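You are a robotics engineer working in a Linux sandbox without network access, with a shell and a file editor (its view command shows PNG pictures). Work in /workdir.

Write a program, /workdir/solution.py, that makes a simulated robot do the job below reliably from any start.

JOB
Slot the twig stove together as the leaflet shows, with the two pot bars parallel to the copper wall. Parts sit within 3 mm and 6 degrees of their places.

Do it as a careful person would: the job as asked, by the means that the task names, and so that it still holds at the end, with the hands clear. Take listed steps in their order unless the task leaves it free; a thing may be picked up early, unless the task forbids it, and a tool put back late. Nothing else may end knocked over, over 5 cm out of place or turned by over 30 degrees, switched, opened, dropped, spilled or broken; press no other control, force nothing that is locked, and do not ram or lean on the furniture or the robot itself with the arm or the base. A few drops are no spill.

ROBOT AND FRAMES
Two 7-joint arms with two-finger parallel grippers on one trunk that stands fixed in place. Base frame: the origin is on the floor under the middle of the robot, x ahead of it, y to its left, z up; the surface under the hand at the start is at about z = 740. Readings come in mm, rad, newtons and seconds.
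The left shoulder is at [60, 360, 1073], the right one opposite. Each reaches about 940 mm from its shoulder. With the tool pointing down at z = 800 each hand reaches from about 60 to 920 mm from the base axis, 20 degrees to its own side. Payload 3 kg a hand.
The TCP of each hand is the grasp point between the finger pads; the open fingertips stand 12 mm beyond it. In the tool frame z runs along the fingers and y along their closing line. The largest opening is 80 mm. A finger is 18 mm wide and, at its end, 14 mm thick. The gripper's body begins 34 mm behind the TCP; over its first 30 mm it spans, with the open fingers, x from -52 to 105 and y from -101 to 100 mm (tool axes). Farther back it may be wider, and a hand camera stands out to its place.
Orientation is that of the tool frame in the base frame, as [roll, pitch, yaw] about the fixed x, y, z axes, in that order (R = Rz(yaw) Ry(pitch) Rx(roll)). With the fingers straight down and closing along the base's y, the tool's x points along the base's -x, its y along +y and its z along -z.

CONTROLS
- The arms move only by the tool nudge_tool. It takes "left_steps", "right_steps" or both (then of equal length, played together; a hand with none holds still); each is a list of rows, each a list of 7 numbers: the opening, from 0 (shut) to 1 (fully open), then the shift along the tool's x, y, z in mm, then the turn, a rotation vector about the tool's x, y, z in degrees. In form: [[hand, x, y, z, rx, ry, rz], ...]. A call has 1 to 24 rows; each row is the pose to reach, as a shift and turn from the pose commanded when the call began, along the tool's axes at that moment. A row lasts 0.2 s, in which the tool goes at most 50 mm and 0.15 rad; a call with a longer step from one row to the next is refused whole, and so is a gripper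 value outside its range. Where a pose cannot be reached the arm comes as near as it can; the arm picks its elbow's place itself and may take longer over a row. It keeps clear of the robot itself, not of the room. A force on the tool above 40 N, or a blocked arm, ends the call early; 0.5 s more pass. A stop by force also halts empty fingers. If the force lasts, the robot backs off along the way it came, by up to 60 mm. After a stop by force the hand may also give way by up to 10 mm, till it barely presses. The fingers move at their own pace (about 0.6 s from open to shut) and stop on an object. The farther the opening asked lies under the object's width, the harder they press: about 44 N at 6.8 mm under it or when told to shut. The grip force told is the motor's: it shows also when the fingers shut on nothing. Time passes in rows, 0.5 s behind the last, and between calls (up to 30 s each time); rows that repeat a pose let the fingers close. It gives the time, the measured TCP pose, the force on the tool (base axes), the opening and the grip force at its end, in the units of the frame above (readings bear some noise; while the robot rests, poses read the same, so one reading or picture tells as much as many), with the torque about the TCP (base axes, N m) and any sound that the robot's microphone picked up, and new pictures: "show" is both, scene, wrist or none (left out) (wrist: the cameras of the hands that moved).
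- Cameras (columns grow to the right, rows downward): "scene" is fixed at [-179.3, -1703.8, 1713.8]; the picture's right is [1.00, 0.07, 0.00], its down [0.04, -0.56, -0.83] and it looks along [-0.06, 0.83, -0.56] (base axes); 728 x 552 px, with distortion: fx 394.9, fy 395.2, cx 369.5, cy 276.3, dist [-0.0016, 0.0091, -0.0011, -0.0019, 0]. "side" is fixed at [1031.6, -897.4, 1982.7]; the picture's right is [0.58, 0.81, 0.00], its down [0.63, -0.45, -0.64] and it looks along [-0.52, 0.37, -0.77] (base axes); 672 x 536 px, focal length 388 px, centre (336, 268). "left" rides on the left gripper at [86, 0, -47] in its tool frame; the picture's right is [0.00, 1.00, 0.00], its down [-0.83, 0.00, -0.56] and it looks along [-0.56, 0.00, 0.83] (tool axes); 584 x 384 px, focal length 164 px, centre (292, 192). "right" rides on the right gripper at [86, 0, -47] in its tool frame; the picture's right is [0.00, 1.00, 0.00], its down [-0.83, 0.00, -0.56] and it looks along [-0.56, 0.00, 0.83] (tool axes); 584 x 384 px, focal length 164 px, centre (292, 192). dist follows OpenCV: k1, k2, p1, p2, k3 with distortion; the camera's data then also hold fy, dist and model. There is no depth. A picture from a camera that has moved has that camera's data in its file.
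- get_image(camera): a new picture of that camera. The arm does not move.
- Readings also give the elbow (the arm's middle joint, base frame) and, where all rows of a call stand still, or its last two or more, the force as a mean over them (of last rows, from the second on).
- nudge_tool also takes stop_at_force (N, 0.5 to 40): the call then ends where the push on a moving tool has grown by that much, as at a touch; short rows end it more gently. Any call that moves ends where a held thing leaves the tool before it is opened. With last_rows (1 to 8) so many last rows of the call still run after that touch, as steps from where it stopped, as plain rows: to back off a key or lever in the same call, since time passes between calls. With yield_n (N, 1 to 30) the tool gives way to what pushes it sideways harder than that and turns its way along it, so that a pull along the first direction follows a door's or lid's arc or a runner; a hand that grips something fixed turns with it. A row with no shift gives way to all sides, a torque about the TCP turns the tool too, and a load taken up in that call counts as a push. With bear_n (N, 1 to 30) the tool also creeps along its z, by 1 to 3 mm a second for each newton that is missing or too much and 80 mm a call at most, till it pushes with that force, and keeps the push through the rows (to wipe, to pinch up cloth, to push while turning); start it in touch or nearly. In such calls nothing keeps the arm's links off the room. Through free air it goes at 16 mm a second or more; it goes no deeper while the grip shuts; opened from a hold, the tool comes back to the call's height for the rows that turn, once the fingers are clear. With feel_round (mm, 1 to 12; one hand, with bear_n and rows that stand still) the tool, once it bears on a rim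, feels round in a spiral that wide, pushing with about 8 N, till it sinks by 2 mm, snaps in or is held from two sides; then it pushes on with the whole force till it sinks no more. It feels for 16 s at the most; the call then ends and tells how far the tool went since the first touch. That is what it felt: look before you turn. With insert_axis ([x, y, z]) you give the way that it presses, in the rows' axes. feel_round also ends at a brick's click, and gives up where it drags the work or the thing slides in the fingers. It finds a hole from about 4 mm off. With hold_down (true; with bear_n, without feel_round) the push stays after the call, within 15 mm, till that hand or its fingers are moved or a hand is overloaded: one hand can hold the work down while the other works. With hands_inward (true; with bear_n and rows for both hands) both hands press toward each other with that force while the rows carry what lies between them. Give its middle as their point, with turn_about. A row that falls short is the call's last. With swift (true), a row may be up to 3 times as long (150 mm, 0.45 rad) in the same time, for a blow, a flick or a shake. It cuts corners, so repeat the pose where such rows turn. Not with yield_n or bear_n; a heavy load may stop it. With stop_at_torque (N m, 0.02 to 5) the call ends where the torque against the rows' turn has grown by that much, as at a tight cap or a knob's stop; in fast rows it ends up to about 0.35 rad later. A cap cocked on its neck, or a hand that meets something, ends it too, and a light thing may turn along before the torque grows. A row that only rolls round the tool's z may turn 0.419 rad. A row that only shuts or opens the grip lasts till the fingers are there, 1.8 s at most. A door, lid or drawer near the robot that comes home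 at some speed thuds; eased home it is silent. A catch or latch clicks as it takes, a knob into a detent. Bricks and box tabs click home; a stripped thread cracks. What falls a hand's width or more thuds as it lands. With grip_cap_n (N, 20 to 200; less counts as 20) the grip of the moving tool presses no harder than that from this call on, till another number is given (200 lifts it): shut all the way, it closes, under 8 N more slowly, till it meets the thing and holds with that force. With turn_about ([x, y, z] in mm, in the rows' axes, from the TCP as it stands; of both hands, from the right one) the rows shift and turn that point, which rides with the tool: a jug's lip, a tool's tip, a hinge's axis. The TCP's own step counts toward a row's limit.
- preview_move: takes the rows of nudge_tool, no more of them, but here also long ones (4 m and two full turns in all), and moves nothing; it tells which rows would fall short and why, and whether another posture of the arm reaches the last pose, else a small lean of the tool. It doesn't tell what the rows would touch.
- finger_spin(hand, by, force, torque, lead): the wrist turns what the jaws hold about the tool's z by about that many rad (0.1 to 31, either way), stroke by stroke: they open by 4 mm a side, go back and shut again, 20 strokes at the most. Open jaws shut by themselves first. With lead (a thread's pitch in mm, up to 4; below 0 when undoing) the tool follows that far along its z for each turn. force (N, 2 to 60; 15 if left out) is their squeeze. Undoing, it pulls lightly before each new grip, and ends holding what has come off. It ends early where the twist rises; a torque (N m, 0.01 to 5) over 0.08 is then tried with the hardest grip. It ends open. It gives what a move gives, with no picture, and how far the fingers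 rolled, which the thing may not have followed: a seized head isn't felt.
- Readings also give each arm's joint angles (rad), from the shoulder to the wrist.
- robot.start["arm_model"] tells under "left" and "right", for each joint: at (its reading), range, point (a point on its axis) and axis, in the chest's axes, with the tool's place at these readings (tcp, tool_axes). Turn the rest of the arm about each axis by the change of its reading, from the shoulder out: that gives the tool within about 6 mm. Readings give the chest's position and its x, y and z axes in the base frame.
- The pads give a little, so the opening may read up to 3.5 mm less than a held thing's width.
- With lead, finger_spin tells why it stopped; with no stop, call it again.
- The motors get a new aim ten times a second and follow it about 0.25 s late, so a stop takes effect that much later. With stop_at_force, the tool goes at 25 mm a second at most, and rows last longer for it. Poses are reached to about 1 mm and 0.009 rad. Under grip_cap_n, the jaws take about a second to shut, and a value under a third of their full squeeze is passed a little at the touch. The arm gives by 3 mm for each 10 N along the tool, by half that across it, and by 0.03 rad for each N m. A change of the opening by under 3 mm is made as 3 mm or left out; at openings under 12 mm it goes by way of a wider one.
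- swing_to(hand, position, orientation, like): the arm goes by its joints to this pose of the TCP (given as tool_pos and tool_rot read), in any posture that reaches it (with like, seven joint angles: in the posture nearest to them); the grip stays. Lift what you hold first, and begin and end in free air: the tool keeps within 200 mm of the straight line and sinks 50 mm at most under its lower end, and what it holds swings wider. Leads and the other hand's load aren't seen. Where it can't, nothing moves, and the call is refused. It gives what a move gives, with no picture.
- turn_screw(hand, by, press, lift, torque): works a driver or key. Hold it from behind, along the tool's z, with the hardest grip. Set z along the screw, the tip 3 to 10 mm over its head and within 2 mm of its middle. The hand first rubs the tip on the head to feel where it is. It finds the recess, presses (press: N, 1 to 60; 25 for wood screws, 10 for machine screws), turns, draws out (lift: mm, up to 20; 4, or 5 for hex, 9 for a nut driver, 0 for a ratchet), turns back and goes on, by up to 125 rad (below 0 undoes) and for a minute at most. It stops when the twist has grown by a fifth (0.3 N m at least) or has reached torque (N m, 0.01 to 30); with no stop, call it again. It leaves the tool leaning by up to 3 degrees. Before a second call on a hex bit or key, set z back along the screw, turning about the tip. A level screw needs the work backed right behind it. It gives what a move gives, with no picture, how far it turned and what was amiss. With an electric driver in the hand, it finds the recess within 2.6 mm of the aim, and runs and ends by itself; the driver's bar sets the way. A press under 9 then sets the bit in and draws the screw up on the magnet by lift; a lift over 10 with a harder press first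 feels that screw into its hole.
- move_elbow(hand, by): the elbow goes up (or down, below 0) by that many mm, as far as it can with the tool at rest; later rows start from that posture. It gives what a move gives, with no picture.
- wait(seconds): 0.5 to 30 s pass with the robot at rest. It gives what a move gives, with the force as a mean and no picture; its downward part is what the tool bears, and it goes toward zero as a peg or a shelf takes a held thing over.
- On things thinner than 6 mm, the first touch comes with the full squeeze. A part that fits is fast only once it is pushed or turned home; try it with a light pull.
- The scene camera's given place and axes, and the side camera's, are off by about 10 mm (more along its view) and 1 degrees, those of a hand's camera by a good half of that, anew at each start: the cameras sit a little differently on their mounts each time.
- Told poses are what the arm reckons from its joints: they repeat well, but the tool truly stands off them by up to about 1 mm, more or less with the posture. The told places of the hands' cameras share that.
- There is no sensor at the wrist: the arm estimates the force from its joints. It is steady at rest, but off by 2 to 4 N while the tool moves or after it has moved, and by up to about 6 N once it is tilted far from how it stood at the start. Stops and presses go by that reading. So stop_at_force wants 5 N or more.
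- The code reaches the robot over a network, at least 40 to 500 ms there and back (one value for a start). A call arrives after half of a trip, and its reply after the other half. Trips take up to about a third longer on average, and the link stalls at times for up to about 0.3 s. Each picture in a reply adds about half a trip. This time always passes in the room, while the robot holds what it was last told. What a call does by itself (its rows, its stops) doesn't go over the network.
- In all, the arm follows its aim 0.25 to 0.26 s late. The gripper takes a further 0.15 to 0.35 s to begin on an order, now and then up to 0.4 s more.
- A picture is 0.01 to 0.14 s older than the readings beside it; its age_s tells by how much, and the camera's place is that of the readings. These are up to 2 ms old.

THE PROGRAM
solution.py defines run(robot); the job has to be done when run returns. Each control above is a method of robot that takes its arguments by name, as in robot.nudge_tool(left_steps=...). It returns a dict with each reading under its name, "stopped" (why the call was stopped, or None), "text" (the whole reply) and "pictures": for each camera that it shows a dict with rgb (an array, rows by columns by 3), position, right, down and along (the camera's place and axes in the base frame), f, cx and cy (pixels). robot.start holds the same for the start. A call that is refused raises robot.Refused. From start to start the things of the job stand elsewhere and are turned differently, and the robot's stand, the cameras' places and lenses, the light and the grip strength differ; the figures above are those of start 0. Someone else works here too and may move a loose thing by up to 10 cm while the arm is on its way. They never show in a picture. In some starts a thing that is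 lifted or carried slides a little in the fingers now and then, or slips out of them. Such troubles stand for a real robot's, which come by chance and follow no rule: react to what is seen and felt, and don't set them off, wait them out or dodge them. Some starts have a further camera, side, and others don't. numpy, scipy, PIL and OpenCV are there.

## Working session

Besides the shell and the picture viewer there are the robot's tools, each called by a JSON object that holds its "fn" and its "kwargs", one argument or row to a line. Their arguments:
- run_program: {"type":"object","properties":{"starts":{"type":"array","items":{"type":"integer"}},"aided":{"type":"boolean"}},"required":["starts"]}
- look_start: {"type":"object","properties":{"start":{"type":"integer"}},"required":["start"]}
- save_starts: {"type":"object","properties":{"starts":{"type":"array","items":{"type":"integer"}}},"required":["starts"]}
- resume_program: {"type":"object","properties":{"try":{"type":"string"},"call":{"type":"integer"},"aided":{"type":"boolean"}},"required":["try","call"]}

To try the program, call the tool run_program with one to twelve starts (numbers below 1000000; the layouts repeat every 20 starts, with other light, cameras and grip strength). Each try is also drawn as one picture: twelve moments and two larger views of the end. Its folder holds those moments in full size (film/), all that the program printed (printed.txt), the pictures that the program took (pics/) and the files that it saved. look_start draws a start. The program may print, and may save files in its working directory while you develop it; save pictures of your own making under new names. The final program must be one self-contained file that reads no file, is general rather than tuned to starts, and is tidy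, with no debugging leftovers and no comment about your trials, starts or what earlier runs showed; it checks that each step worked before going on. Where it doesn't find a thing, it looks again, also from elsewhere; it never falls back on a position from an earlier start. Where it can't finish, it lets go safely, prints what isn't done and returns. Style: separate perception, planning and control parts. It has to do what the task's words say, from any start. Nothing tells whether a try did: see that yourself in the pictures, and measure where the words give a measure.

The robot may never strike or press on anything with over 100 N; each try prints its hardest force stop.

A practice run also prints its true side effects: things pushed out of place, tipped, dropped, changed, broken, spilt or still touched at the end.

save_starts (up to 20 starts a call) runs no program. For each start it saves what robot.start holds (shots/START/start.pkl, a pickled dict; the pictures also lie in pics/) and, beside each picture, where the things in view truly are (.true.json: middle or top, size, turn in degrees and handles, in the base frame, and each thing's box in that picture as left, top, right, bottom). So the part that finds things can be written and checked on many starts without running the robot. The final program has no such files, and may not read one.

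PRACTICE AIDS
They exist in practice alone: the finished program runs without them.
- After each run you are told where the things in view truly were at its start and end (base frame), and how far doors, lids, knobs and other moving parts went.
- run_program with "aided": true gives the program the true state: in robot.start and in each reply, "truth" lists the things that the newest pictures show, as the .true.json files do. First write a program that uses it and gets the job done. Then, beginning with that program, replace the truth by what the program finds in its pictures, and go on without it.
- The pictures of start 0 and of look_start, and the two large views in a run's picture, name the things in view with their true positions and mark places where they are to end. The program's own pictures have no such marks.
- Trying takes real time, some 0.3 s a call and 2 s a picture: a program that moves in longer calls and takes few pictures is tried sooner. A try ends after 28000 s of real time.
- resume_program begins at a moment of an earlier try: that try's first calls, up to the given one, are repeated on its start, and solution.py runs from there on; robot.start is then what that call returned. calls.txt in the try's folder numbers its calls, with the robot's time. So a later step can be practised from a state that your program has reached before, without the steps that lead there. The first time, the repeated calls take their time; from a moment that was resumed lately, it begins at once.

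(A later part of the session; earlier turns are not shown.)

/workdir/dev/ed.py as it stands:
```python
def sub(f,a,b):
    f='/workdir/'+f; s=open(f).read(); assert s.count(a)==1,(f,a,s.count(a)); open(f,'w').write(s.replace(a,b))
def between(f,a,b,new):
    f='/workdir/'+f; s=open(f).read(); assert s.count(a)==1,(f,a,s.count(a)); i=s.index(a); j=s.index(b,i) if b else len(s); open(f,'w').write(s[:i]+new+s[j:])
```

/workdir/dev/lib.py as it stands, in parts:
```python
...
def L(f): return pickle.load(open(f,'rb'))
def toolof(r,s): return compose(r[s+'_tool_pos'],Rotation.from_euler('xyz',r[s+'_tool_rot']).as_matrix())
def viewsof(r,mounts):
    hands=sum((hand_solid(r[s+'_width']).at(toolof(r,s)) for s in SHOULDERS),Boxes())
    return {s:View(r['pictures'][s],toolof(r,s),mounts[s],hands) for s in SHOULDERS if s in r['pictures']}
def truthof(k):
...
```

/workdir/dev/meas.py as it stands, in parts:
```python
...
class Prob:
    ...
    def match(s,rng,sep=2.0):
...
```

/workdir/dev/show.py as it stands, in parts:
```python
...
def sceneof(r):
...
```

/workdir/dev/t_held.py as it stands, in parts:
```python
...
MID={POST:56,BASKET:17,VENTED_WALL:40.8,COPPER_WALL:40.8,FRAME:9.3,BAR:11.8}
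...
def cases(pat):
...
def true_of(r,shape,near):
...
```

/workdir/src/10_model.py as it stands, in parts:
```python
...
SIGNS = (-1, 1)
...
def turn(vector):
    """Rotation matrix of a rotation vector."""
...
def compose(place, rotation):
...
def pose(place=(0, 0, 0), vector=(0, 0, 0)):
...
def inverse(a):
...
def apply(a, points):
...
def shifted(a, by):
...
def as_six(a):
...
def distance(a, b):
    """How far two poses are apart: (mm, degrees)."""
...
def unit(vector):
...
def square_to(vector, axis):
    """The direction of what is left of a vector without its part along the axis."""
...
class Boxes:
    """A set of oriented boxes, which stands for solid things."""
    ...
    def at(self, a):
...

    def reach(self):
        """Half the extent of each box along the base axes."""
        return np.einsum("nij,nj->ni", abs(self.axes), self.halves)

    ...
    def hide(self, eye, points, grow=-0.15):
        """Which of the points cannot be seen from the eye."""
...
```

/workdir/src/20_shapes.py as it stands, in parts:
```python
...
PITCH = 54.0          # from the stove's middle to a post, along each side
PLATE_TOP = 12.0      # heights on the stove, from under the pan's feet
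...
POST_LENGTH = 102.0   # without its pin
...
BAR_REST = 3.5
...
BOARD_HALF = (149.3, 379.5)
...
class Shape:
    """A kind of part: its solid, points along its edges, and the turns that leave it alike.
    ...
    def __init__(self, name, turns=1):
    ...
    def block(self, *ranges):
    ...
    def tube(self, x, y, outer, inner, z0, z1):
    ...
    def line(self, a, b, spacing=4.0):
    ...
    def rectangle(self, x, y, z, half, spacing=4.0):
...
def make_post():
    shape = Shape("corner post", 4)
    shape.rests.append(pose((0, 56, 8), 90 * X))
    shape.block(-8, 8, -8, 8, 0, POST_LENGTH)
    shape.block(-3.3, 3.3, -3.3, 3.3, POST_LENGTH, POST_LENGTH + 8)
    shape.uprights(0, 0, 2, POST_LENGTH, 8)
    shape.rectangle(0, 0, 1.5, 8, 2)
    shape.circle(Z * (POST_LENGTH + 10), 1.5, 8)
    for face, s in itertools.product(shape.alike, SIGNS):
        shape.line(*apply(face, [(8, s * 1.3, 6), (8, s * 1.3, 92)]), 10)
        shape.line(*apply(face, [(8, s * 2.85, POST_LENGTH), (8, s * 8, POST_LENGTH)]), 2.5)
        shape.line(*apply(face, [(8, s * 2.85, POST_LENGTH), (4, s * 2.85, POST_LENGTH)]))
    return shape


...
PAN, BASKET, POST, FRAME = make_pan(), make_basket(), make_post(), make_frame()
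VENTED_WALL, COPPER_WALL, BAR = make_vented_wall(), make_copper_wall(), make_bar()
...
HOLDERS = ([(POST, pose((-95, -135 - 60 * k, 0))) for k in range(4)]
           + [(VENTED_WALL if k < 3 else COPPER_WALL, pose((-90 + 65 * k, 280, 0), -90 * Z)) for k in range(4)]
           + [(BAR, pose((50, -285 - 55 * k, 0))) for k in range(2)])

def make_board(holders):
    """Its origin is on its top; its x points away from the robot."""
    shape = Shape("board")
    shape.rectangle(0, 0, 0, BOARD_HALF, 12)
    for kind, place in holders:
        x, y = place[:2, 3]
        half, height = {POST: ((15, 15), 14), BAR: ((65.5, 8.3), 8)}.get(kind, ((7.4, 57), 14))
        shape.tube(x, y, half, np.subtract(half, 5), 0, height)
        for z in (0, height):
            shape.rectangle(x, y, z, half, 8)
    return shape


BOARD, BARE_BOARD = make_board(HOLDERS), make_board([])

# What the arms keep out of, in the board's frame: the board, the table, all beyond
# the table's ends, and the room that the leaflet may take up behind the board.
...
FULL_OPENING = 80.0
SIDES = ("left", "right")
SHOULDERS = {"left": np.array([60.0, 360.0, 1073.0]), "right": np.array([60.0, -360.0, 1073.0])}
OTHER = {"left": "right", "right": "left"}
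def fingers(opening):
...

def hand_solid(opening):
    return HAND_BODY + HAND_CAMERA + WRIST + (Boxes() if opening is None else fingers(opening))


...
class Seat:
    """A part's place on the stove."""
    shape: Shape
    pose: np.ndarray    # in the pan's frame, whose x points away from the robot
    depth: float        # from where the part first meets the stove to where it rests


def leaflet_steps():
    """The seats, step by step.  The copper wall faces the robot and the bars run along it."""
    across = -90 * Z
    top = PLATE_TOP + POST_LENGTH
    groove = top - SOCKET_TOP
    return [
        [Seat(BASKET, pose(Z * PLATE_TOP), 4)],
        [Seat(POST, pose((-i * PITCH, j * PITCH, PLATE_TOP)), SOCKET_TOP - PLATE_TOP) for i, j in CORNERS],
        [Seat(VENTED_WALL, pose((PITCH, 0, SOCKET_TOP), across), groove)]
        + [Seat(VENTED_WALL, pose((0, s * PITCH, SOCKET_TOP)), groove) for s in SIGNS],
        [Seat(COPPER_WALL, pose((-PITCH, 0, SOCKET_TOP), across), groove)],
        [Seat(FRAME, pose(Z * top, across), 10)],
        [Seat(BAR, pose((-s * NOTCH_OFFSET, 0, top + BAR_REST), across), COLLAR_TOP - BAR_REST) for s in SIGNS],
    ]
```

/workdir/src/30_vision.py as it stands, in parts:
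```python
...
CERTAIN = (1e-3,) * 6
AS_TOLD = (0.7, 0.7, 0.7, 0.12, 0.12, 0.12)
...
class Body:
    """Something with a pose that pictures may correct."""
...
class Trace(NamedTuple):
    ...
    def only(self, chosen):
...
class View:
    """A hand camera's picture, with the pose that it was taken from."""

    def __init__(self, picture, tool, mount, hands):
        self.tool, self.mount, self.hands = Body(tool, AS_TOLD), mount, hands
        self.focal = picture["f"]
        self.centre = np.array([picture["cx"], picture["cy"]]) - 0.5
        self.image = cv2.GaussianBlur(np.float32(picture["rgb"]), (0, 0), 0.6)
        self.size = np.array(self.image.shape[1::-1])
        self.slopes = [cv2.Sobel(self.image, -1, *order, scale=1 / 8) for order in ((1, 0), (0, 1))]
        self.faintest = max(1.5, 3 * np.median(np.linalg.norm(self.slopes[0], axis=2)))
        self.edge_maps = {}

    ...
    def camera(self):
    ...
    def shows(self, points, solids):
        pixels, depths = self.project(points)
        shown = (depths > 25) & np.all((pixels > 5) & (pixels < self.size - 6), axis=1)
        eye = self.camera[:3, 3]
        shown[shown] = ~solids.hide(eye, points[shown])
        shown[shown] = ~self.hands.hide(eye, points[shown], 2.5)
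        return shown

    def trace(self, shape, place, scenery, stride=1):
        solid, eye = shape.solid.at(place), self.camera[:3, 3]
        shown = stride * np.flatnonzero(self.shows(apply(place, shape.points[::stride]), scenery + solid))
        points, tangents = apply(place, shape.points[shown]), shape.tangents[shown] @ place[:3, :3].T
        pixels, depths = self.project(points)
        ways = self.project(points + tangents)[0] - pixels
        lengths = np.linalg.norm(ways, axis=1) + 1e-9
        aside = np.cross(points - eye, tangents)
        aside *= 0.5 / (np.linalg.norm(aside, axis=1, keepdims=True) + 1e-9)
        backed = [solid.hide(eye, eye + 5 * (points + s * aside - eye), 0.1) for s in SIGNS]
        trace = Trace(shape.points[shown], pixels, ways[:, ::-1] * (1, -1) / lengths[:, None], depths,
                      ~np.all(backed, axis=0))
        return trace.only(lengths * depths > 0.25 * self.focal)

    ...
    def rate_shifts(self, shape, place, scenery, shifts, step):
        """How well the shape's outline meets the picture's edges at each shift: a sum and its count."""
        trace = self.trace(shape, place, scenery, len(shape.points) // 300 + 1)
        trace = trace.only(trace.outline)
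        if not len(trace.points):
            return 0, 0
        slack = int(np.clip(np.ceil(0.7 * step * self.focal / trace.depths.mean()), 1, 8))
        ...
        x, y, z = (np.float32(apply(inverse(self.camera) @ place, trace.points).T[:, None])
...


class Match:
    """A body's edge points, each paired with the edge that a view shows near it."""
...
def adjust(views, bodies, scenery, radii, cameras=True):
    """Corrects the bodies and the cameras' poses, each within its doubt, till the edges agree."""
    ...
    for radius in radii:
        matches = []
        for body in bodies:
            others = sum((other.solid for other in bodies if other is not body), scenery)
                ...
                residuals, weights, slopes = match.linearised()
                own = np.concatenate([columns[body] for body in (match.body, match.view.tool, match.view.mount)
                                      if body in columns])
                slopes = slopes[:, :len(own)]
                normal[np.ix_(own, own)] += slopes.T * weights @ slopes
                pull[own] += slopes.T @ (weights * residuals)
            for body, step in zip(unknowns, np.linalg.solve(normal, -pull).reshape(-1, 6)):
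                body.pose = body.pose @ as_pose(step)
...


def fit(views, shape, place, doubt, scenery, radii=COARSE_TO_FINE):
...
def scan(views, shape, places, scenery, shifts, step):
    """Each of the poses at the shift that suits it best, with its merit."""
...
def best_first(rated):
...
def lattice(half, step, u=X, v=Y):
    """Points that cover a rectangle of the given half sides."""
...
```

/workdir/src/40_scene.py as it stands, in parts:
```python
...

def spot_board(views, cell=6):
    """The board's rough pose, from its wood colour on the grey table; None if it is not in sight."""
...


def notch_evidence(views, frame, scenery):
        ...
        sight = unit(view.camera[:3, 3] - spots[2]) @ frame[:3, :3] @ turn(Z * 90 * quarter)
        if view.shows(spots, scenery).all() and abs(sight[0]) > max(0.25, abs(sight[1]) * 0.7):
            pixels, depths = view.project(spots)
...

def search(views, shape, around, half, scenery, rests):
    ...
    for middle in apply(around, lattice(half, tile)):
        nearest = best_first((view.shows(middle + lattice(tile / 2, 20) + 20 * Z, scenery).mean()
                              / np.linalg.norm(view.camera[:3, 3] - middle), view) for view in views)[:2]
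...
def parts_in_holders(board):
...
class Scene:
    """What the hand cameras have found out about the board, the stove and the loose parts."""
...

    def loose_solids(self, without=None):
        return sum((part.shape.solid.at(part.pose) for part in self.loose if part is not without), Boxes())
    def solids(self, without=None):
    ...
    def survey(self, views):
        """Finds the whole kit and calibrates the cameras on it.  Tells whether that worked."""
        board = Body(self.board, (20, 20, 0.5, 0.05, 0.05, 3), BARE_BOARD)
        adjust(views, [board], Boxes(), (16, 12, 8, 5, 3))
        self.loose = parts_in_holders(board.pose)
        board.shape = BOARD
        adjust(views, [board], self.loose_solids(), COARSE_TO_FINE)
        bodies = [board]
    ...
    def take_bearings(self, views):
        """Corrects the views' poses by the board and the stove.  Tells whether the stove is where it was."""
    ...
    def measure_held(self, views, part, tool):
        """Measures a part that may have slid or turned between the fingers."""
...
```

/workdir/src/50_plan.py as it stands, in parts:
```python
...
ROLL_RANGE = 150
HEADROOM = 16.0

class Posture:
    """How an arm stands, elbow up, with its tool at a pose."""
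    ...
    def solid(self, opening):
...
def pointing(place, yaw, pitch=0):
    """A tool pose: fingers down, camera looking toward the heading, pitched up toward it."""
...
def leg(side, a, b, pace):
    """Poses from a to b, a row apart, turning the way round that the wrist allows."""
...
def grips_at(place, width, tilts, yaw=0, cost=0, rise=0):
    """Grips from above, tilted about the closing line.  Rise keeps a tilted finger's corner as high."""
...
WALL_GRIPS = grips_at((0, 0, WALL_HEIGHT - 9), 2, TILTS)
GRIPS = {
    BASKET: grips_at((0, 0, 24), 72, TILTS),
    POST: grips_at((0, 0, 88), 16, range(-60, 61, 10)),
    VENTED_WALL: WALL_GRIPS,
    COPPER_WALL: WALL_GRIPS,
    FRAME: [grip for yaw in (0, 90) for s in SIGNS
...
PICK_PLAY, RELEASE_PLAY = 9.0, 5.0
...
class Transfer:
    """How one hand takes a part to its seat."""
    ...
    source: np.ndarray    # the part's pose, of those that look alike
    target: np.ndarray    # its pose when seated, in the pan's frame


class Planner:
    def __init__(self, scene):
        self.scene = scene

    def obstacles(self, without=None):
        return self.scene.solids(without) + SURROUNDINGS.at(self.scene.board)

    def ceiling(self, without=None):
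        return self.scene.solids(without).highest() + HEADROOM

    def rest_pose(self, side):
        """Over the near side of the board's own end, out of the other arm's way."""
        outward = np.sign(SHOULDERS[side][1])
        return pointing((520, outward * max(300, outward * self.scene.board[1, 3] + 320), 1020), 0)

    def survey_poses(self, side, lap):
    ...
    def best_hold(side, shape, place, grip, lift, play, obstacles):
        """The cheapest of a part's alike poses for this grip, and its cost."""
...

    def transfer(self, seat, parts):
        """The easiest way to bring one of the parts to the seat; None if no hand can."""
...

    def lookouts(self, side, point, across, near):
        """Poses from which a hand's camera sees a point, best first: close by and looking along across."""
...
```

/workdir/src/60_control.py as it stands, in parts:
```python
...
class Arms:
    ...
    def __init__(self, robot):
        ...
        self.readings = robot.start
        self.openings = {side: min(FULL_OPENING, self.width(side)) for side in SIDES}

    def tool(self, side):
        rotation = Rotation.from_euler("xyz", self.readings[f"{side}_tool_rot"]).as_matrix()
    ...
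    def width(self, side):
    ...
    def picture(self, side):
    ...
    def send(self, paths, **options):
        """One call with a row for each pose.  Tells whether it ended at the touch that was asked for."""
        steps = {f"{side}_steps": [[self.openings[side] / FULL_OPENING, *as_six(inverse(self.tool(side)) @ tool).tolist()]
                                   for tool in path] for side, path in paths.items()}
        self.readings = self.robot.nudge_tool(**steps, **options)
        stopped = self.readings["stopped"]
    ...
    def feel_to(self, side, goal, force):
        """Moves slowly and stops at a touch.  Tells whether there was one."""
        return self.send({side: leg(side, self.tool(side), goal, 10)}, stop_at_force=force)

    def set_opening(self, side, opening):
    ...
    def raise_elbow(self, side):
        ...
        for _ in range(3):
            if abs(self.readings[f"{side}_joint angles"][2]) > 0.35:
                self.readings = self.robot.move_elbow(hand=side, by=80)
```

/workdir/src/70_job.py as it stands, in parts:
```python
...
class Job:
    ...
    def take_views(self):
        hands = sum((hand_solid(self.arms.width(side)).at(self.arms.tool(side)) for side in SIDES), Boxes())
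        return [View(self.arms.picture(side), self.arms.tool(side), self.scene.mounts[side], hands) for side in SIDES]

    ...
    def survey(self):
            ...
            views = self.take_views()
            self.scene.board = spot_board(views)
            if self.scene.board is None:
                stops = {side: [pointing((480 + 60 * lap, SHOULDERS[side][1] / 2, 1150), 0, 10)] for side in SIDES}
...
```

```bash
cd /workdir; python - <<'E'
import sys; sys.path.insert(0,'dev')
from ed import *
sub('src/20_shapes.py','''def hand_solid(opening):''','''def finger_pads(opening):
    """The edges of the dark pads that the hand's own camera sees."""
    shape = Shape("finger pads")
    for s in SIGNS:
        face, back = s * opening / 2, s * (opening / 2 + 9.15)
        shape.line((9, back, -2.5), (9, back, 8.5), 1.5)
        shape.line((7, back, -4.5), (-7, back, -4.5), 2)
        shape.line((9, face + s, 9.7), (9, back - s, 9.7), 1.2)
        shape.line((-9, face, -4.95), (-9, back - 2 * s, -4.95), 1.2)
    return shape


def hand_solid(opening):''')
sub('src/20_shapes.py',"    shape.block(-8, 8, -8, 8, 0, POST_LENGTH)\n","    shape.block(-8, 8, -8, 8, 1.5, POST_LENGTH)\n")
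sub('src/10_model.py','''    def reach(self):''','''    def grown(self, by):
        return Boxes(self.centres, self.axes, self.halves + by)

    def reach(self):''')
sub('src/30_vision.py','''    def __init__(self, picture, tool, mount, hands):
        self.tool, self.mount, self.hands = Body(tool, AS_TOLD), mount, hands
''','''    def __init__(self, picture, tool, opening, mount, hands):
        self.tool, self.mount, self.hands = Body(tool, AS_TOLD, finger_pads(opening)), mount, hands.grown(2.5)
''')
sub('src/30_vision.py','''        eye = self.camera[:3, 3]
        shown[shown] = ~solids.hide(eye, points[shown])
        shown[shown] = ~self.hands.hide(eye, points[shown], 2.5)
        return shown
''','''        shown[shown] = ~solids.hide(self.camera[:3, 3], points[shown])
        return shown
''')
sub('src/30_vision.py','''        shown = stride * np.flatnonzero(self.shows(apply(place, shape.points[::stride]), scenery + solid))
''','''        in_the_way = scenery if shape is self.tool.shape else scenery + solid + self.hands
        shown = stride * np.flatnonzero(self.shows(apply(place, shape.points[::stride]), in_the_way))
''')
sub('src/30_vision.py',"        trace = trace.only(trace.outline)\n","        trace = trace.only(trace.outline | (step < 2))\n")
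sub('src/30_vision.py','''        matches = []
        for body in bodies:''','''        matches = [Match(view, view.tool, Boxes(), min(radius, 2.5)) for view in views if cameras]
        for body in bodies:''')
sub('src/30_vision.py','''                own = np.concatenate([columns[body] for body in (match.body, match.view.tool, match.view.mount)
                                      if body in columns])
                slopes = slopes[:, :len(own)]
                normal[np.ix_(own, own)] += slopes.T * weights @ slopes
                pull[own] += slopes.T @ (weights * residuals)
''','''                own = np.concatenate([columns[body] for body in (match.body, match.view.tool, match.view.mount)
                                      if body in columns])
                slopes = slopes[:, :len(own)]
                np.add.at(normal, np.ix_(own, own), slopes.T * weights @ slopes)
                np.add.at(pull, own, slopes.T @ (weights * residuals))
''')
sub('src/40_scene.py','''def spot_board(views, cell=6):''','''def spot_mount(view):
    """Corrects a camera's place on its hand by where it sees the open fingers."""
    right, down, along = view.camera[:3, :3].T
    shifts = np.concatenate([lattice(15, 1.5, right, down) + depth * along for depth in range(-24, 25, 2)])
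    sums, _ = view.rate_shifts(view.tool.shape, view.tool.pose, Boxes(), shifts, 1.5)
    view.mount.pose = shifted(view.mount.pose, -shifts[sums.argmax()] @ view.tool.pose[:3, :3])


def spot_board(views, cell=6):''')
sub('src/40_scene.py',"view.shows(spots, scenery)","view.shows(spots, scenery + view.hands)")
sub('src/40_scene.py',"+ 20 * Z, scenery).mean()","+ 20 * Z, scenery + view.hands).mean()")
sub('src/70_job.py','''        return [View(self.arms.picture(side), self.arms.tool(side), self.scene.mounts[side], hands) for side in SIDES]''','''        return [View(self.arms.picture(side), self.arms.tool(side), self.arms.width(side), self.scene.mounts[side], hands)
                for side in SIDES]''')
sub('src/70_job.py','''            self.scene.board = spot_board(views)
''','''            for view in views:
                spot_mount(view)
            self.scene.board = spot_board(views)
''')
sub('dev/lib.py',"toolof(r,s),mounts[s],hands","toolof(r,s),r[s+'_width'],mounts[s],hands")
E
cat > dev/t_survey.py <<'E'
import sys; sys.path.insert(0,'/workdir/dev')
from show import *
from multiprocessing import Pool
def one(d):
    s=Scene(); views=list(viewsof(L(d+'/v001.pkl'),s.mounts).values()); t=time.process_time()
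    for v in views: spot_mount(v)
    m0=[m.pose for m in s.mounts.values()]
    s.board=spot_board(views); b0=s.board
    for n in range(2,6): views+=viewsof(L(d+f'/v{n:03d}.pkl'),s.mounts).values()
    ok=s.survey(views); t=time.process_time()-t
    if ok: pickle.dump({k:m.pose for k,m in s.mounts.items()},open(d+'/mounts.pkl','wb'))
    sup=[np.mean([(lambda m:m.confirmed/m.in_view)(Match(v,v.tool,Boxes(),1.5)) for v in views[k::2]]) for k in (0,1)]
    return f"{d[14:]} {ok} t{t:.0f} spot {np.array([distance(a,m.pose)[0] for a,m in zip(m0,s.mounts.values())])} b0 {np.array(distance(b0,s.board))} board {as_six(s.board)[[0,1,5]]} pan {as_six(s.pan)[[0,1,5]] if ok else ''} pads {np.array(sup)} tools {max(distance(v.tool.pose,v.tool.prior)[0] for v in views):.1f}"
if __name__=='__main__':
    for l in Pool(2).imap(one,sorted(d for p in sys.argv[1:] for d in glob.glob('/workdir/runs/'+p))): print(l,flush=True)
E
OMP_NUM_THREADS=1 python dev/t_survey.py '009*' '010*'
```

```text
009_start10 True t18 spot [2.84 0.53] b0 [3.14 0.03] board [678.54  30.23  -0.01] pan [704.19  30.58   0.04] pads [0.97 0.98] tools 0.9
009_start13 True t18 spot [0.7  2.38] b0 [2.88 0.03] board [628.68 -19.94  -0.03] pan [654.11 -20.05  -0.02] pads [0.99 0.98] tools 0.6
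009_start6 False t22 spot [1.34 1.8 ] b0 [0. 0.] board [639.18  34.45  -2.  ] pan  pads [1.   0.99] tools 4.6
009_start7 True t18 spot [1.13 0.83] b0 [4.24 2.04] board [678.82 -20.21  -0.04] pan [704.12 -20.27   0.05] pads [0.98 0.99] tools 0.8
010_start22 True t18 spot [1.83 1.52] b0 [6.86 0.03] board [728.85 -69.37   0.02] pan [754.17 -69.62   0.05] pads [0.99 1.  ] tools 0.9
010_start23 True t17 spot [1.43 1.68] b0 [6.85 0.04] board [728.08  30.14  -0.04] pan [753.23  29.99  -0.01] pads [0.91 0.99] tools 0.8
010_start24 True t18 spot [1.26 1.34] b0 [8.69 2.01] board [579.   -69.75   0.01] pan [604.49 -69.31   0.07] pads [0.97 0.97] tools 0.8
010_start25 True t18 spot [2.15 1.17] b0 [3.45 0.02] board [628.67  80.13  -0.02] pan [654.11  80.36   0.04] pads [0.98 0.97] tools 0.7
010_start26 True t18 spot [1.85 0.99] b0 [4.35 0.03] board [628.89  29.75  -0.03] pan [654.06  29.45   0.1 ] pads [0.98 0.96] tools 0.8
010_start27 True t18 spot [0.44 1.13] b0 [6.95 0.04] board [679.16 -19.83  -0.03] pan [704.18 -20.01  -0.04] pads [0.99 0.98] tools 0.8
010_start28 True t18 spot [1.15 0.71] b0 [2.74 0.06] board [629.32  80.47  -0.05] pan [654.3   80.01   0.05] pads [0.96 0.97] tools 0.6
010_start29 True t18 spot [0.93 1.43] b0 [0.93 0.01] board [679.25 -69.55  -0.01] pan [704.42 -69.81  -0.  ] pads [0.96 0.97] tools 1.0
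010_start30 True t17 spot [0.33 0.97] b0 [3.24 0.06] board [678.78  30.     0.05] pan [703.85  29.97   0.17] pads [0.96 0.95] tools 0.8
010_start34 True t18 spot [0.74 0.7 ] b0 [3.28 0.04] board [628.88 130.01   0.03] pan [654.2  130.08   0.04] pads [0.96 0.97] tools 0.8
010_start35 True t18 spot [1.22 1.15] b0 [1.21 0.03] board [579.06 129.5   -0.03] pan [603.96 129.2    0.11] pads [0.98 0.97] tools 0.7
010_start39 True t18 spot [2.36 1.15] b0 [3.46 0.07] board [628.66 -69.81  -0.07] pan [654.01 -69.66  -0.02] pads [0.98 0.95] tools 1.0
```

```bash
cd /workdir; python - <<'E'
import sys; sys.path.insert(0,'dev')
from ed import *
sub('src/40_scene.py','''        board = Body(self.board, (20, 20, 0.5, 0.05, 0.05, 3), BARE_BOARD)
        adjust(views, [board], Boxes(), (16, 12, 8, 5, 3))
        self.loose = parts_in_holders(board.pose)
        board.shape = BOARD
''','''        headings = [self.board @ pose(vector=Z * yaw) for yaw in range(-4, 5)]
        rough = best_first(scan(views, BOARD, headings, Boxes(), lattice(24, 3), 6))[0]
        board = Body(rough, (5, 5, 0.5, 0.05, 0.05, 1), BOARD)
        self.loose = parts_in_holders(board.pose)
''')
between('src/20_shapes.py','def make_board(holders):','# What the arms keep out of','''def make_board():
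    """Its origin is on its top; its x points away from the robot."""
    shape = Shape("board")
    shape.rectangle(0, 0, 0, BOARD_HALF, 12)
    for kind, place in HOLDERS:
        x, y = place[:2, 3]
        half, height = {POST: ((15, 15), 14), BAR: ((65.5, 8.3), 8)}.get(kind, ((7.4, 57), 14))
        shape.tube(x, y, half, np.subtract(half, 5), 0, height)
        for z in (0, height):
            shape.rectangle(x, y, z, half, 8)
    return shape


BOARD = make_board()

''')
E
OMP_NUM_THREADS=1 python dev/t_survey.py '009*' '010*' | cut -c1-22,52-
```

```text
009_start10 True t18 s] board [678.53  30.21  -0.01] pan [704.18  30.54   0.03] pads [0.97 0.98] tools 0.9
009_start13 True t18 s] board [628.67 -19.94  -0.02] pan [654.1  -20.03  -0.02] pads [0.99 0.98] tools 0.6
009_start6 True t17 sp3] board [628.84  29.87   0.03] pan [653.77  29.45   0.17] pads [0.98 0.99] tools 0.5
009_start7 True t17 sp board [678.82 -20.23  -0.04] pan [704.12 -20.28   0.05] pads [0.98 0.99] tools 0.7
010_start22 True t18 s] board [728.86 -69.36   0.02] pan [754.16 -69.62   0.05] pads [0.99 1.  ] tools 0.9
010_start23 True t20 s] board [728.08  30.15  -0.04] pan [753.23  30.    -0.  ] pads [0.91 0.99] tools 0.8
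010_start24 True t18 s] board [578.99 -69.75   0.01] pan [604.48 -69.3    0.07] pads [0.97 0.97] tools 0.8
010_start25 True t19 s] board [628.68  80.16  -0.02] pan [654.11  80.35   0.04] pads [0.98 0.97] tools 0.6
010_start26 True t18 s] board [628.87  29.74  -0.02] pan [654.03  29.42   0.1 ] pads [0.98 0.96] tools 0.8
010_start27 True t18 s] board [679.16 -19.84  -0.03] pan [704.2  -20.01  -0.04] pads [0.99 0.98] tools 0.8
010_start28 True t18 s] board [629.31  80.47  -0.05] pan [654.29  80.01   0.05] pads [0.96 0.97] tools 0.6
010_start29 True t18 s] board [679.24 -69.55  -0.01] pan [704.42 -69.81   0.  ] pads [0.96 0.97] tools 1.1
010_start30 True t19 s] board [678.79  29.98   0.05] pan [703.84  29.91   0.16] pads [0.96 0.95] tools 0.8
010_start34 True t19 s] board [628.87 130.01   0.03] pan [654.2  130.06   0.04] pads [0.96 0.97] tools 0.7
010_start35 True t19 s] board [579.05 129.51  -0.02] pan [603.95 129.2    0.11] pads [0.98 0.97] tools 0.7
010_start39 True t18 s] board [628.65 -69.8   -0.07] pan [654.01 -69.66  -0.02] pads [0.98 0.95] tools 1.0
```

```bash
cd /workdir; python - <<'E'
import sys; sys.path.insert(0,'dev')
from ed import *
between('src/40_scene.py','    def measure_held(',None,'''    def measure_held(self, views, part, tool, knocked):
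        """Measures a part that may have slid down between the fingers, or turned there if it was knocked."""
        scenery, closing = self.solids(part), tool[:3, 1]
        down = square_to(-Z, closing)
        shifts = lattice((13, 6 if knocked else 2), 1, down, np.cross(down, closing)) + 9 * down
        turned = [tool @ pose(vector=Y * angle) @ inverse(tool) @ part.pose
                  for angle in (range(-16, 17) if knocked else range(-2, 3))]
        merit, _ = next(scan(views, part.shape, [part.pose], scenery, lattice(1, 1, *tool[:3, ::2].T), 1))
        rivals = [(rating - (0.02 if knocked else 0.04), place)
                  for rating, place in scan(views, part.shape, turned, scenery, shifts, 1)]
        place = best_first([(merit, part.pose)] + rivals)[0]
        across = abs(closing @ part.pose[:3, :3])
        doubt = np.r_[0.7 - 0.4 * across, 0.3 + 0.4 * across] * (1 if place is part.pose else 3)
        part.pose = fit(views, part.shape, place, doubt, scenery, (2, 1.5)).pose


''')
E
cat > dev/t_slide.py <<'E'
import sys; sys.path.insert(0,'/workdir/dev')
from t_held import *
from multiprocessing import Pool
def one(d):
  out=[]
  for f,r in cases(d):
    side,i,grip=r['state']['carried']
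    if not np.allclose(r['state']['in_hand'],inverse(grip)): continue
    s=sceneof(r); s.mounts={k:Body(m,CERTAIN) for k,m in L(f'/workdir/runs/{d}/mounts.pkl').items()}
    part=s.loose[i]; V=viewsof(r,s.mounts); views=list(V.values()); s.take_bearings(views); tool=V[side].tool.pose
    nom=tool@inverse(grip); mid=[0,0,MID[part.shape]]; t=true_of(r,part.shape,apply(nom,mid))
    slide=t['centre'][2]-apply(nom,mid)[2]
    row=[]
    for up in ((0,) if slide<-3 else (0,3.5,12 if part.shape not in (BAR,FRAME) else 6)):
        part.pose=shifted(nom,Z*up); t0=time.process_time(); s.measure_held(views,part,tool,False); t0=time.process_time()-t0
        e=apply(part.pose,mid)-t['centre']; foot=(part.pose-nom)[:2,3]
        out.append((part.shape.name,up,e,foot,distance(part.pose,nom)[1],f[18:],t0))
  return out
if __name__=='__main__':
    R=sum(Pool(2).map(one,sorted(d[14:] for d in glob.glob('/workdir/runs/'+sys.argv[1]))),[])
    for n,up,e,foot,a,f,t0 in R:
        if np.hypot(*e[:2])>2 or abs(e[2])>2 or np.hypot(*foot)>2.5: print(f,n,up,e,foot,round(a,1))
    for n in sorted({r[0] for r in R}):
        E=np.array([np.r_[r[2],r[3],r[4]] for r in R if r[0]==n and r[1]==0]); print(n,len(E),E.mean(0),E.std(0))
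    print(np.mean([r[-1] for r in R]))
E
time OMP_NUM_THREADS=1 python dev/t_slide.py '010*'
```

```text
start23/v011.pkl corner post 3.5 [-1.38 -0.88  3.59] [ 0.21 -0.09] 0.0
start23/v011.pkl corner post 12 [-1.41 -0.89 11.98] [-0.01 -0.11] 0.2
start24/v011.pkl corner post 3.5 [0.17 0.1  3.11] [-0.84  0.01] 0.3
start24/v011.pkl corner post 12 [-0.16  0.06 11.6 ] [-0.85  0.08] 0.1
start24/v039.pkl copper wall 3.5 [-0.42 -1.14 -0.22] [-0.2 -2.5] 1.0
start26/v019.pkl corner post 3.5 [-0.62 -0.42  2.56] [0.02 0.04] 0.1
start27/v015.pkl corner post 3.5 [0.57 0.49 3.29] [-0.23  0.07] 0.1
start29/v026.pkl corner post 12 [ 0.41  0.03 -2.3 ] [-0.2  -0.25] 0.7
start35/v007.pkl fire basket 0 [ 2.68 -0.59 -1.4 ] [-3.05  0.32] 1.4
copper wall 8 [-0.11 -0.52  0.16  0.04  0.01  0.35] [0.42 0.65 0.28 0.11 0.45 0.24]
corner post 37 [ 0.12 -0.02 -0.1  -0.07  0.05  0.24] [0.44 0.43 0.46 0.47 0.1  0.19]
fire basket 12 [ 0.38 -0.2   0.09 -0.05  0.05  0.89] [0.79 0.69 0.63 1.06 0.18 0.65]
pot bar 16 [-0.29  0.01  0.36  0.03  0.24  0.52] [0.37 0.46 0.53 0.12 0.63 0.54]
top frame 8 [ 0.14  0.22  0.21 -0.04  0.03  0.28] [0.35 0.36 0.2  0.45 0.06 0.05]
vented wall 24 [-0.12 -0.07  0.41 -0.14  0.2   0.54] [0.46 0.5  0.35 0.44 0.41 0.54]
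0.0816783713029317
real	0m46.111s
user	0m43.818s
sys	0m1.406s
```

```bash
cd /workdir; python - <<'E'
import sys; sys.path.insert(0,'dev')
from ed import *
between('src/40_scene.py','    def measure_held(',None,'''    def measure_held(self, views, part, tool, knocked):
        """Measures a part that may have slid down between the fingers, or turned there if it was knocked."""
        scenery, closing = self.solids(part), tool[:3, 1]
        down = square_to(-Z, closing)
        rated = []
        for penalty, middle, spread, turning in ((0, 0, 1, 0), (0.01, 12, (10, 1), 0),
                                                 (0.04 if knocked else 0.15, 6, (16, 5), 16)):
            places = [tool @ pose(vector=Y * angle) @ inverse(tool) @ part.pose for angle in range(-turning, turning + 1)]
            shifts = middle * down + lattice(spread, 1, down, np.cross(down, closing))
            rated += [(merit - penalty, (penalty, place)) for merit, place in scan(views, part.shape, places, scenery, shifts, 1)]
        moved, place = best_first(rated)[0]
        across = abs(closing @ place[:3, :3])
        doubt = np.r_[0.7 - 0.4 * across, 0.3 + 0.4 * across] * (2 if moved or knocked else 1)
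        part.pose = fit(views, part.shape, place if moved else part.pose, doubt, scenery, (2, 1.5)).pose


''')
sub('src/20_shapes.py',"(8, s * 8, POST_LENGTH)]), 2.5)","(8, s * 8, POST_LENGTH)]), 1.3)")
E
OMP_NUM_THREADS=1 python dev/t_slide.py '010*'
cat > tmp/a.py <<'E'
import sys; sys.path.insert(0,'/workdir/dev')
from show import *
R=[]
for f in sorted(glob.glob('/workdir/runs/010*/v*.pkl'))[::2]:
    r=L(f)
    for s in SIDES:
        p=Posture(s,toolof(r,s)); line=unit(p.wrist-SHOULDERS[s]); side=unit(np.cross(Z,line)); d=r[s+'_elbow']-p.elbow
        R.append((r[s+'_joint angles'][2],d@side,np.linalg.norm(d-side*(d@side)),p.stretch))
R=np.array(R); print(np.percentile(abs(R),[50,90,99,100],axis=0)); print(R[np.argsort(-abs(R[:,1]))[:30:3]])
E
python tmp/a.py
```

```text
start23/v011.pkl corner post 12 [-1.41 -0.89 11.98] [-0.01 -0.11] 0.2
start24/v007.pkl fire basket 12 [ 3.88  0.07 21.41] [1.44 0.22] 9.0
start24/v019.pkl corner post 3.5 [0.46 0.54 2.01] [-0.27  0.16] 0.1
start34/v050.pkl pot bar 3.5 [-0.06 -0.84  2.97] [-0.21  0.48] 0.2
start35/v007.pkl fire basket 0 [-0.13 -0.56  0.41] [-6.58  0.28] 3.9
copper wall 8 [-0.11 -0.51  0.17  0.03  0.    0.35] [0.42 0.65 0.29 0.11 0.46 0.25]
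corner post 37 [ 0.13 -0.02 -0.12 -0.07  0.05  0.23] [0.44 0.42 0.46 0.47 0.1  0.17]
fire basket 12 [-0.   -0.19  0.24 -0.4   0.07  0.72] [0.63 0.68 0.4  1.91 0.18 0.97]
pot bar 16 [-0.27 -0.04  0.24  0.05  0.2   0.4 ] [0.38 0.58 0.54 0.1  0.57 0.25]
top frame 8 [ 0.14  0.21  0.21 -0.04  0.03  0.28] [0.35 0.36 0.2  0.45 0.06 0.06]
vented wall 24 [-0.11 -0.06  0.31 -0.12  0.15  0.48] [0.46 0.5  0.52 0.43 0.34 0.48]
0.23697849405863178
[[  0.14  11.23   0.81 542.86]
 [  0.35  32.96   2.96 657.52]
 [  0.68  55.25   8.19 685.42]
 [  0.73  63.27  15.09 708.89]]
[[  0.54  63.27   8.28 549.42]
 [  0.41  56.91  12.8  674.05]
 [  0.37 -54.96   7.41 600.15]
 [  0.63 -54.    13.98 685.43]
 [  0.41  50.36   7.47 641.84]
 [  0.38 -46.64   6.16 640.57]
 [  0.31  43.26   4.33 578.01]
 [  0.36  42.77   4.45 576.17]
 [  0.37  40.52   5.87 663.91]
 [  0.5  -38.18   3.27 545.23]]
```

```bash
cd /workdir; python - <<'E'
import sys; sys.path.insert(0,'dev')
from ed import *
# ---- seats
sub('src/20_shapes.py','''    depth: float        # from where the part first meets the stove to where it rests
''','''    depth: float        # how far over its place the part first meets the stove
    guided: float       # and from how far over it the stove guides it home
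''')
sub('src/20_shapes.py',"pose(Z * PLATE_TOP), 4)]","pose(Z * PLATE_TOP), 4, 2.2)]")
sub('src/20_shapes.py',"SOCKET_TOP - PLATE_TOP) for i, j","SOCKET_TOP - PLATE_TOP, 13) for i, j")
s=open('src/20_shapes.py').read().replace(", groove)",", groove, 18)").replace("across), 10)]","across), 10, 3)]").replace("COLLAR_TOP - BAR_REST) for","COLLAR_TOP - BAR_REST, 5) for"); open('src/20_shapes.py','w').write(s)
# ---- control
sub('src/60_control.py','''        self.openings = {side: min(FULL_OPENING, self.width(side)) for side in SIDES}
''','''        self.openings = {side: min(FULL_OPENING, self.width(side)) for side in SIDES}
        self.pressing = {}    # the commanded pose of a hand that something holds back
''')
between('src/60_control.py','        steps = {f"{side}_steps"','        self.readings = self.robot.nudge','''        steps = {}
        for side, path in paths.items():
            origin = inverse(self.pressing.pop(side, self.tool(side)))
            steps[f"{side}_steps"] = [[self.openings[side] / FULL_OPENING, *as_six(origin @ tool).tolist()]
                                      for tool in path]
''')
sub('src/60_control.py','''        return self.send({side: leg(side, self.tool(side), goal, 10)}, stop_at_force=force)
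''','''        touched = self.send({side: leg(side, self.tool(side), goal, 10)}, stop_at_force=force)
        if not touched and distance(self.tool(side), goal)[0] > 1.8:
            self.pressing[side] = goal
        return touched
''')
sub('src/60_control.py','''            if abs(self.readings[f"{side}_joint angles"][2]) > 0.35:
''','''            if np.linalg.norm(self.readings[f"{side}_elbow"] - Posture(side, self.tool(side)).elbow) > 35:
''')
# ---- planning
sub('src/50_plan.py',"HEADROOM = 16.0","HEADROOM = 22.0")
sub('src/50_plan.py','''GRIPS = {
''','''GRIPS = {
    PAN: grips_at((-PITCH, PITCH, 28), 22.4, (0, 10, 20), rise=9),
''')
sub('src/50_plan.py','''    target: np.ndarray    # its pose when seated, in the pan's frame

''','''    target: np.ndarray    # its pose when seated, in the pan's frame
    lean: np.ndarray      # how the fingers tip it in its slot, where it stands too far away otherwise

    @property
    def grasp(self):
        return leaning(self.source, self.lean) @ self.grip.pose


def leaning(place, lean):
    return compose(place[:3, 3], turn(lean) @ place[:3, :3])

''')
sub('src/50_plan.py','''        return pointing((520, outward * max(300, outward * self.scene.board[1, 3] + 320), 1020), 0)
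''','''        return pointing((520, self.scene.board[1, 3] + 400 * outward, 1020), 0)
''')
between('src/50_plan.py','    def transfer(self, seat, parts):','    def lookouts(','''    def transfers(self, seat, parts, pan, tip):
        """The ways to bring one of the parts to the seat, each with its merit."""
        for side in SIDES:
            other_arm = Posture(OTHER[side], self.rest_pose(OTHER[side])).solid(None).grown(25)
            around = {part: self.obstacles(part) + other_arm for part in parts}
            for grip in GRIPS[seat.shape]:
                placing, target = self.best_hold(side, seat.shape, pan @ seat.pose, grip, seat.depth + HEADROOM,
                                                 RELEASE_PLAY, around[parts[0]])
                for part in parts if placing < np.inf else ():
                    lean = tip * part.pose[:3, 0] * np.sign((part.pose[:3, 3] - SHOULDERS[side]) @ part.pose[:3, 1])
                    picking, source = self.best_hold(side, part.shape, leaning(part.pose, lean), grip, 50,
                                                     PICK_PLAY, around[part])
                    crossing = max(0, (pan[1, 3] - part.pose[1, 3]) * np.sign(SHOULDERS[side][1]))
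                    if picking < np.inf:
                        yield (-(grip.cost + picking + placing + 0.15 * crossing),
                               Transfer(side, part, seat, grip, leaning(source, -lean), inverse(pan) @ target, lean))

    def transfer(self, seat, parts, pan):
        """The easiest way to bring one of the parts to the seat; None if no hand can."""
        for tip in (0, 3, 5, 7) if GRIPS[seat.shape] is WALL_GRIPS else (0,):
            for best in best_first(self.transfers(seat, parts, pan, tip)):
                return best
        return None

    def shortfall(self, seats):
        """How much nearer the stove has to stand for the hands to reach all these seats."""
        for nearer in range(0, 121, 15):
            pan = shifted(self.scene.pan, -X * nearer)
            if all(self.transfer(seat, self.scene.parts_for(seat), pan) for seat in seats if seat.pose[0, 3] > 0):
                return nearer
        return 0

    def stove_grip(self, nearer):
        """The hand, the grip and the tool's pose with which to draw the pan nearer; None if there is none."""
        obstacles, rated = self.obstacles(), []
        for side, grip in itertools.product(SIDES, GRIPS[PAN]):
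            cost, pan = self.best_hold(side, PAN, self.scene.pan, grip, 50, RELEASE_PLAY,
                                       obstacles + self.scene.loose_solids().at(pose(X * nearer)))
            if cost < np.inf:
                rated.append((-cost - grip.cost, (side, grip, pan @ grip.pose)))
        return next(iter(best_first(rated)), None)

''')
sub('src/40_scene.py','''    def loose_solids(self''','''    def parts_for(self, seat):
        return [part for part in self.loose if part.shape is seat.shape]

    def loose_solids(self''')
E
cat dev/t_plan.py
```

```text
from lib import *
def tpose(t):
    sh=NAMES[t['name']]; c=np.array(t['centre']); R=turn(Z*(t['yaw']+(90 if sh in(PAN,BOARD) else 0)))
    if sh is BASKET: R=turn(-Y*t['tilt'])
    T=compose(c-R[:,2]*t['size'][2]/2,R)
    if t['tilt']<3 and T[2,3]<752: T[2,3]=749
    return T
def sceneof(k):
    T=truthof(k); S=Scene(); S.board=pose([x for x in T if 'copper' in x['name']][0]['centre']-np.array([105,280,41])); S.pan=shifted(S.board,25*X)
    S.loose=[Part(NAMES[t['name']],tpose(t)) for t in T if NAMES.get(t['name']) in(BASKET,FRAME)]+parts_in_holders(S.board); return S
if __name__=='__main__':
  for k in map(int,sys.argv[1:]):
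    S=sceneof(k); P=Planner(S); t0=time.time(); out=[]
    sv=[[Posture(s,T) for T in P.survey_poses(s,0)] for s in SIDES]
    print(k,S.board[:2,3],'survey',[[round(min(p.strain,999)) for p in x] for x in sv],[round(a.solid(80).gap(b.solid(80),200)) for a,b in zip(*sv)],round(min(p.solid(80).gap(P.obstacles()) for x in sv for p in x)),end=' ')
    for seat in sum(leaflet_steps(),[]):
        t=P.transfer(seat,[p for p in S.loose if p.shape is seat.shape])
        if t: out.append(f"{t.side[0]}{t.grip.cost}"); S.loose.remove(t.part)
        else: out.append('NONE')
        S.filled.append(seat)
    print(*out,round(time.time()-t0))
```

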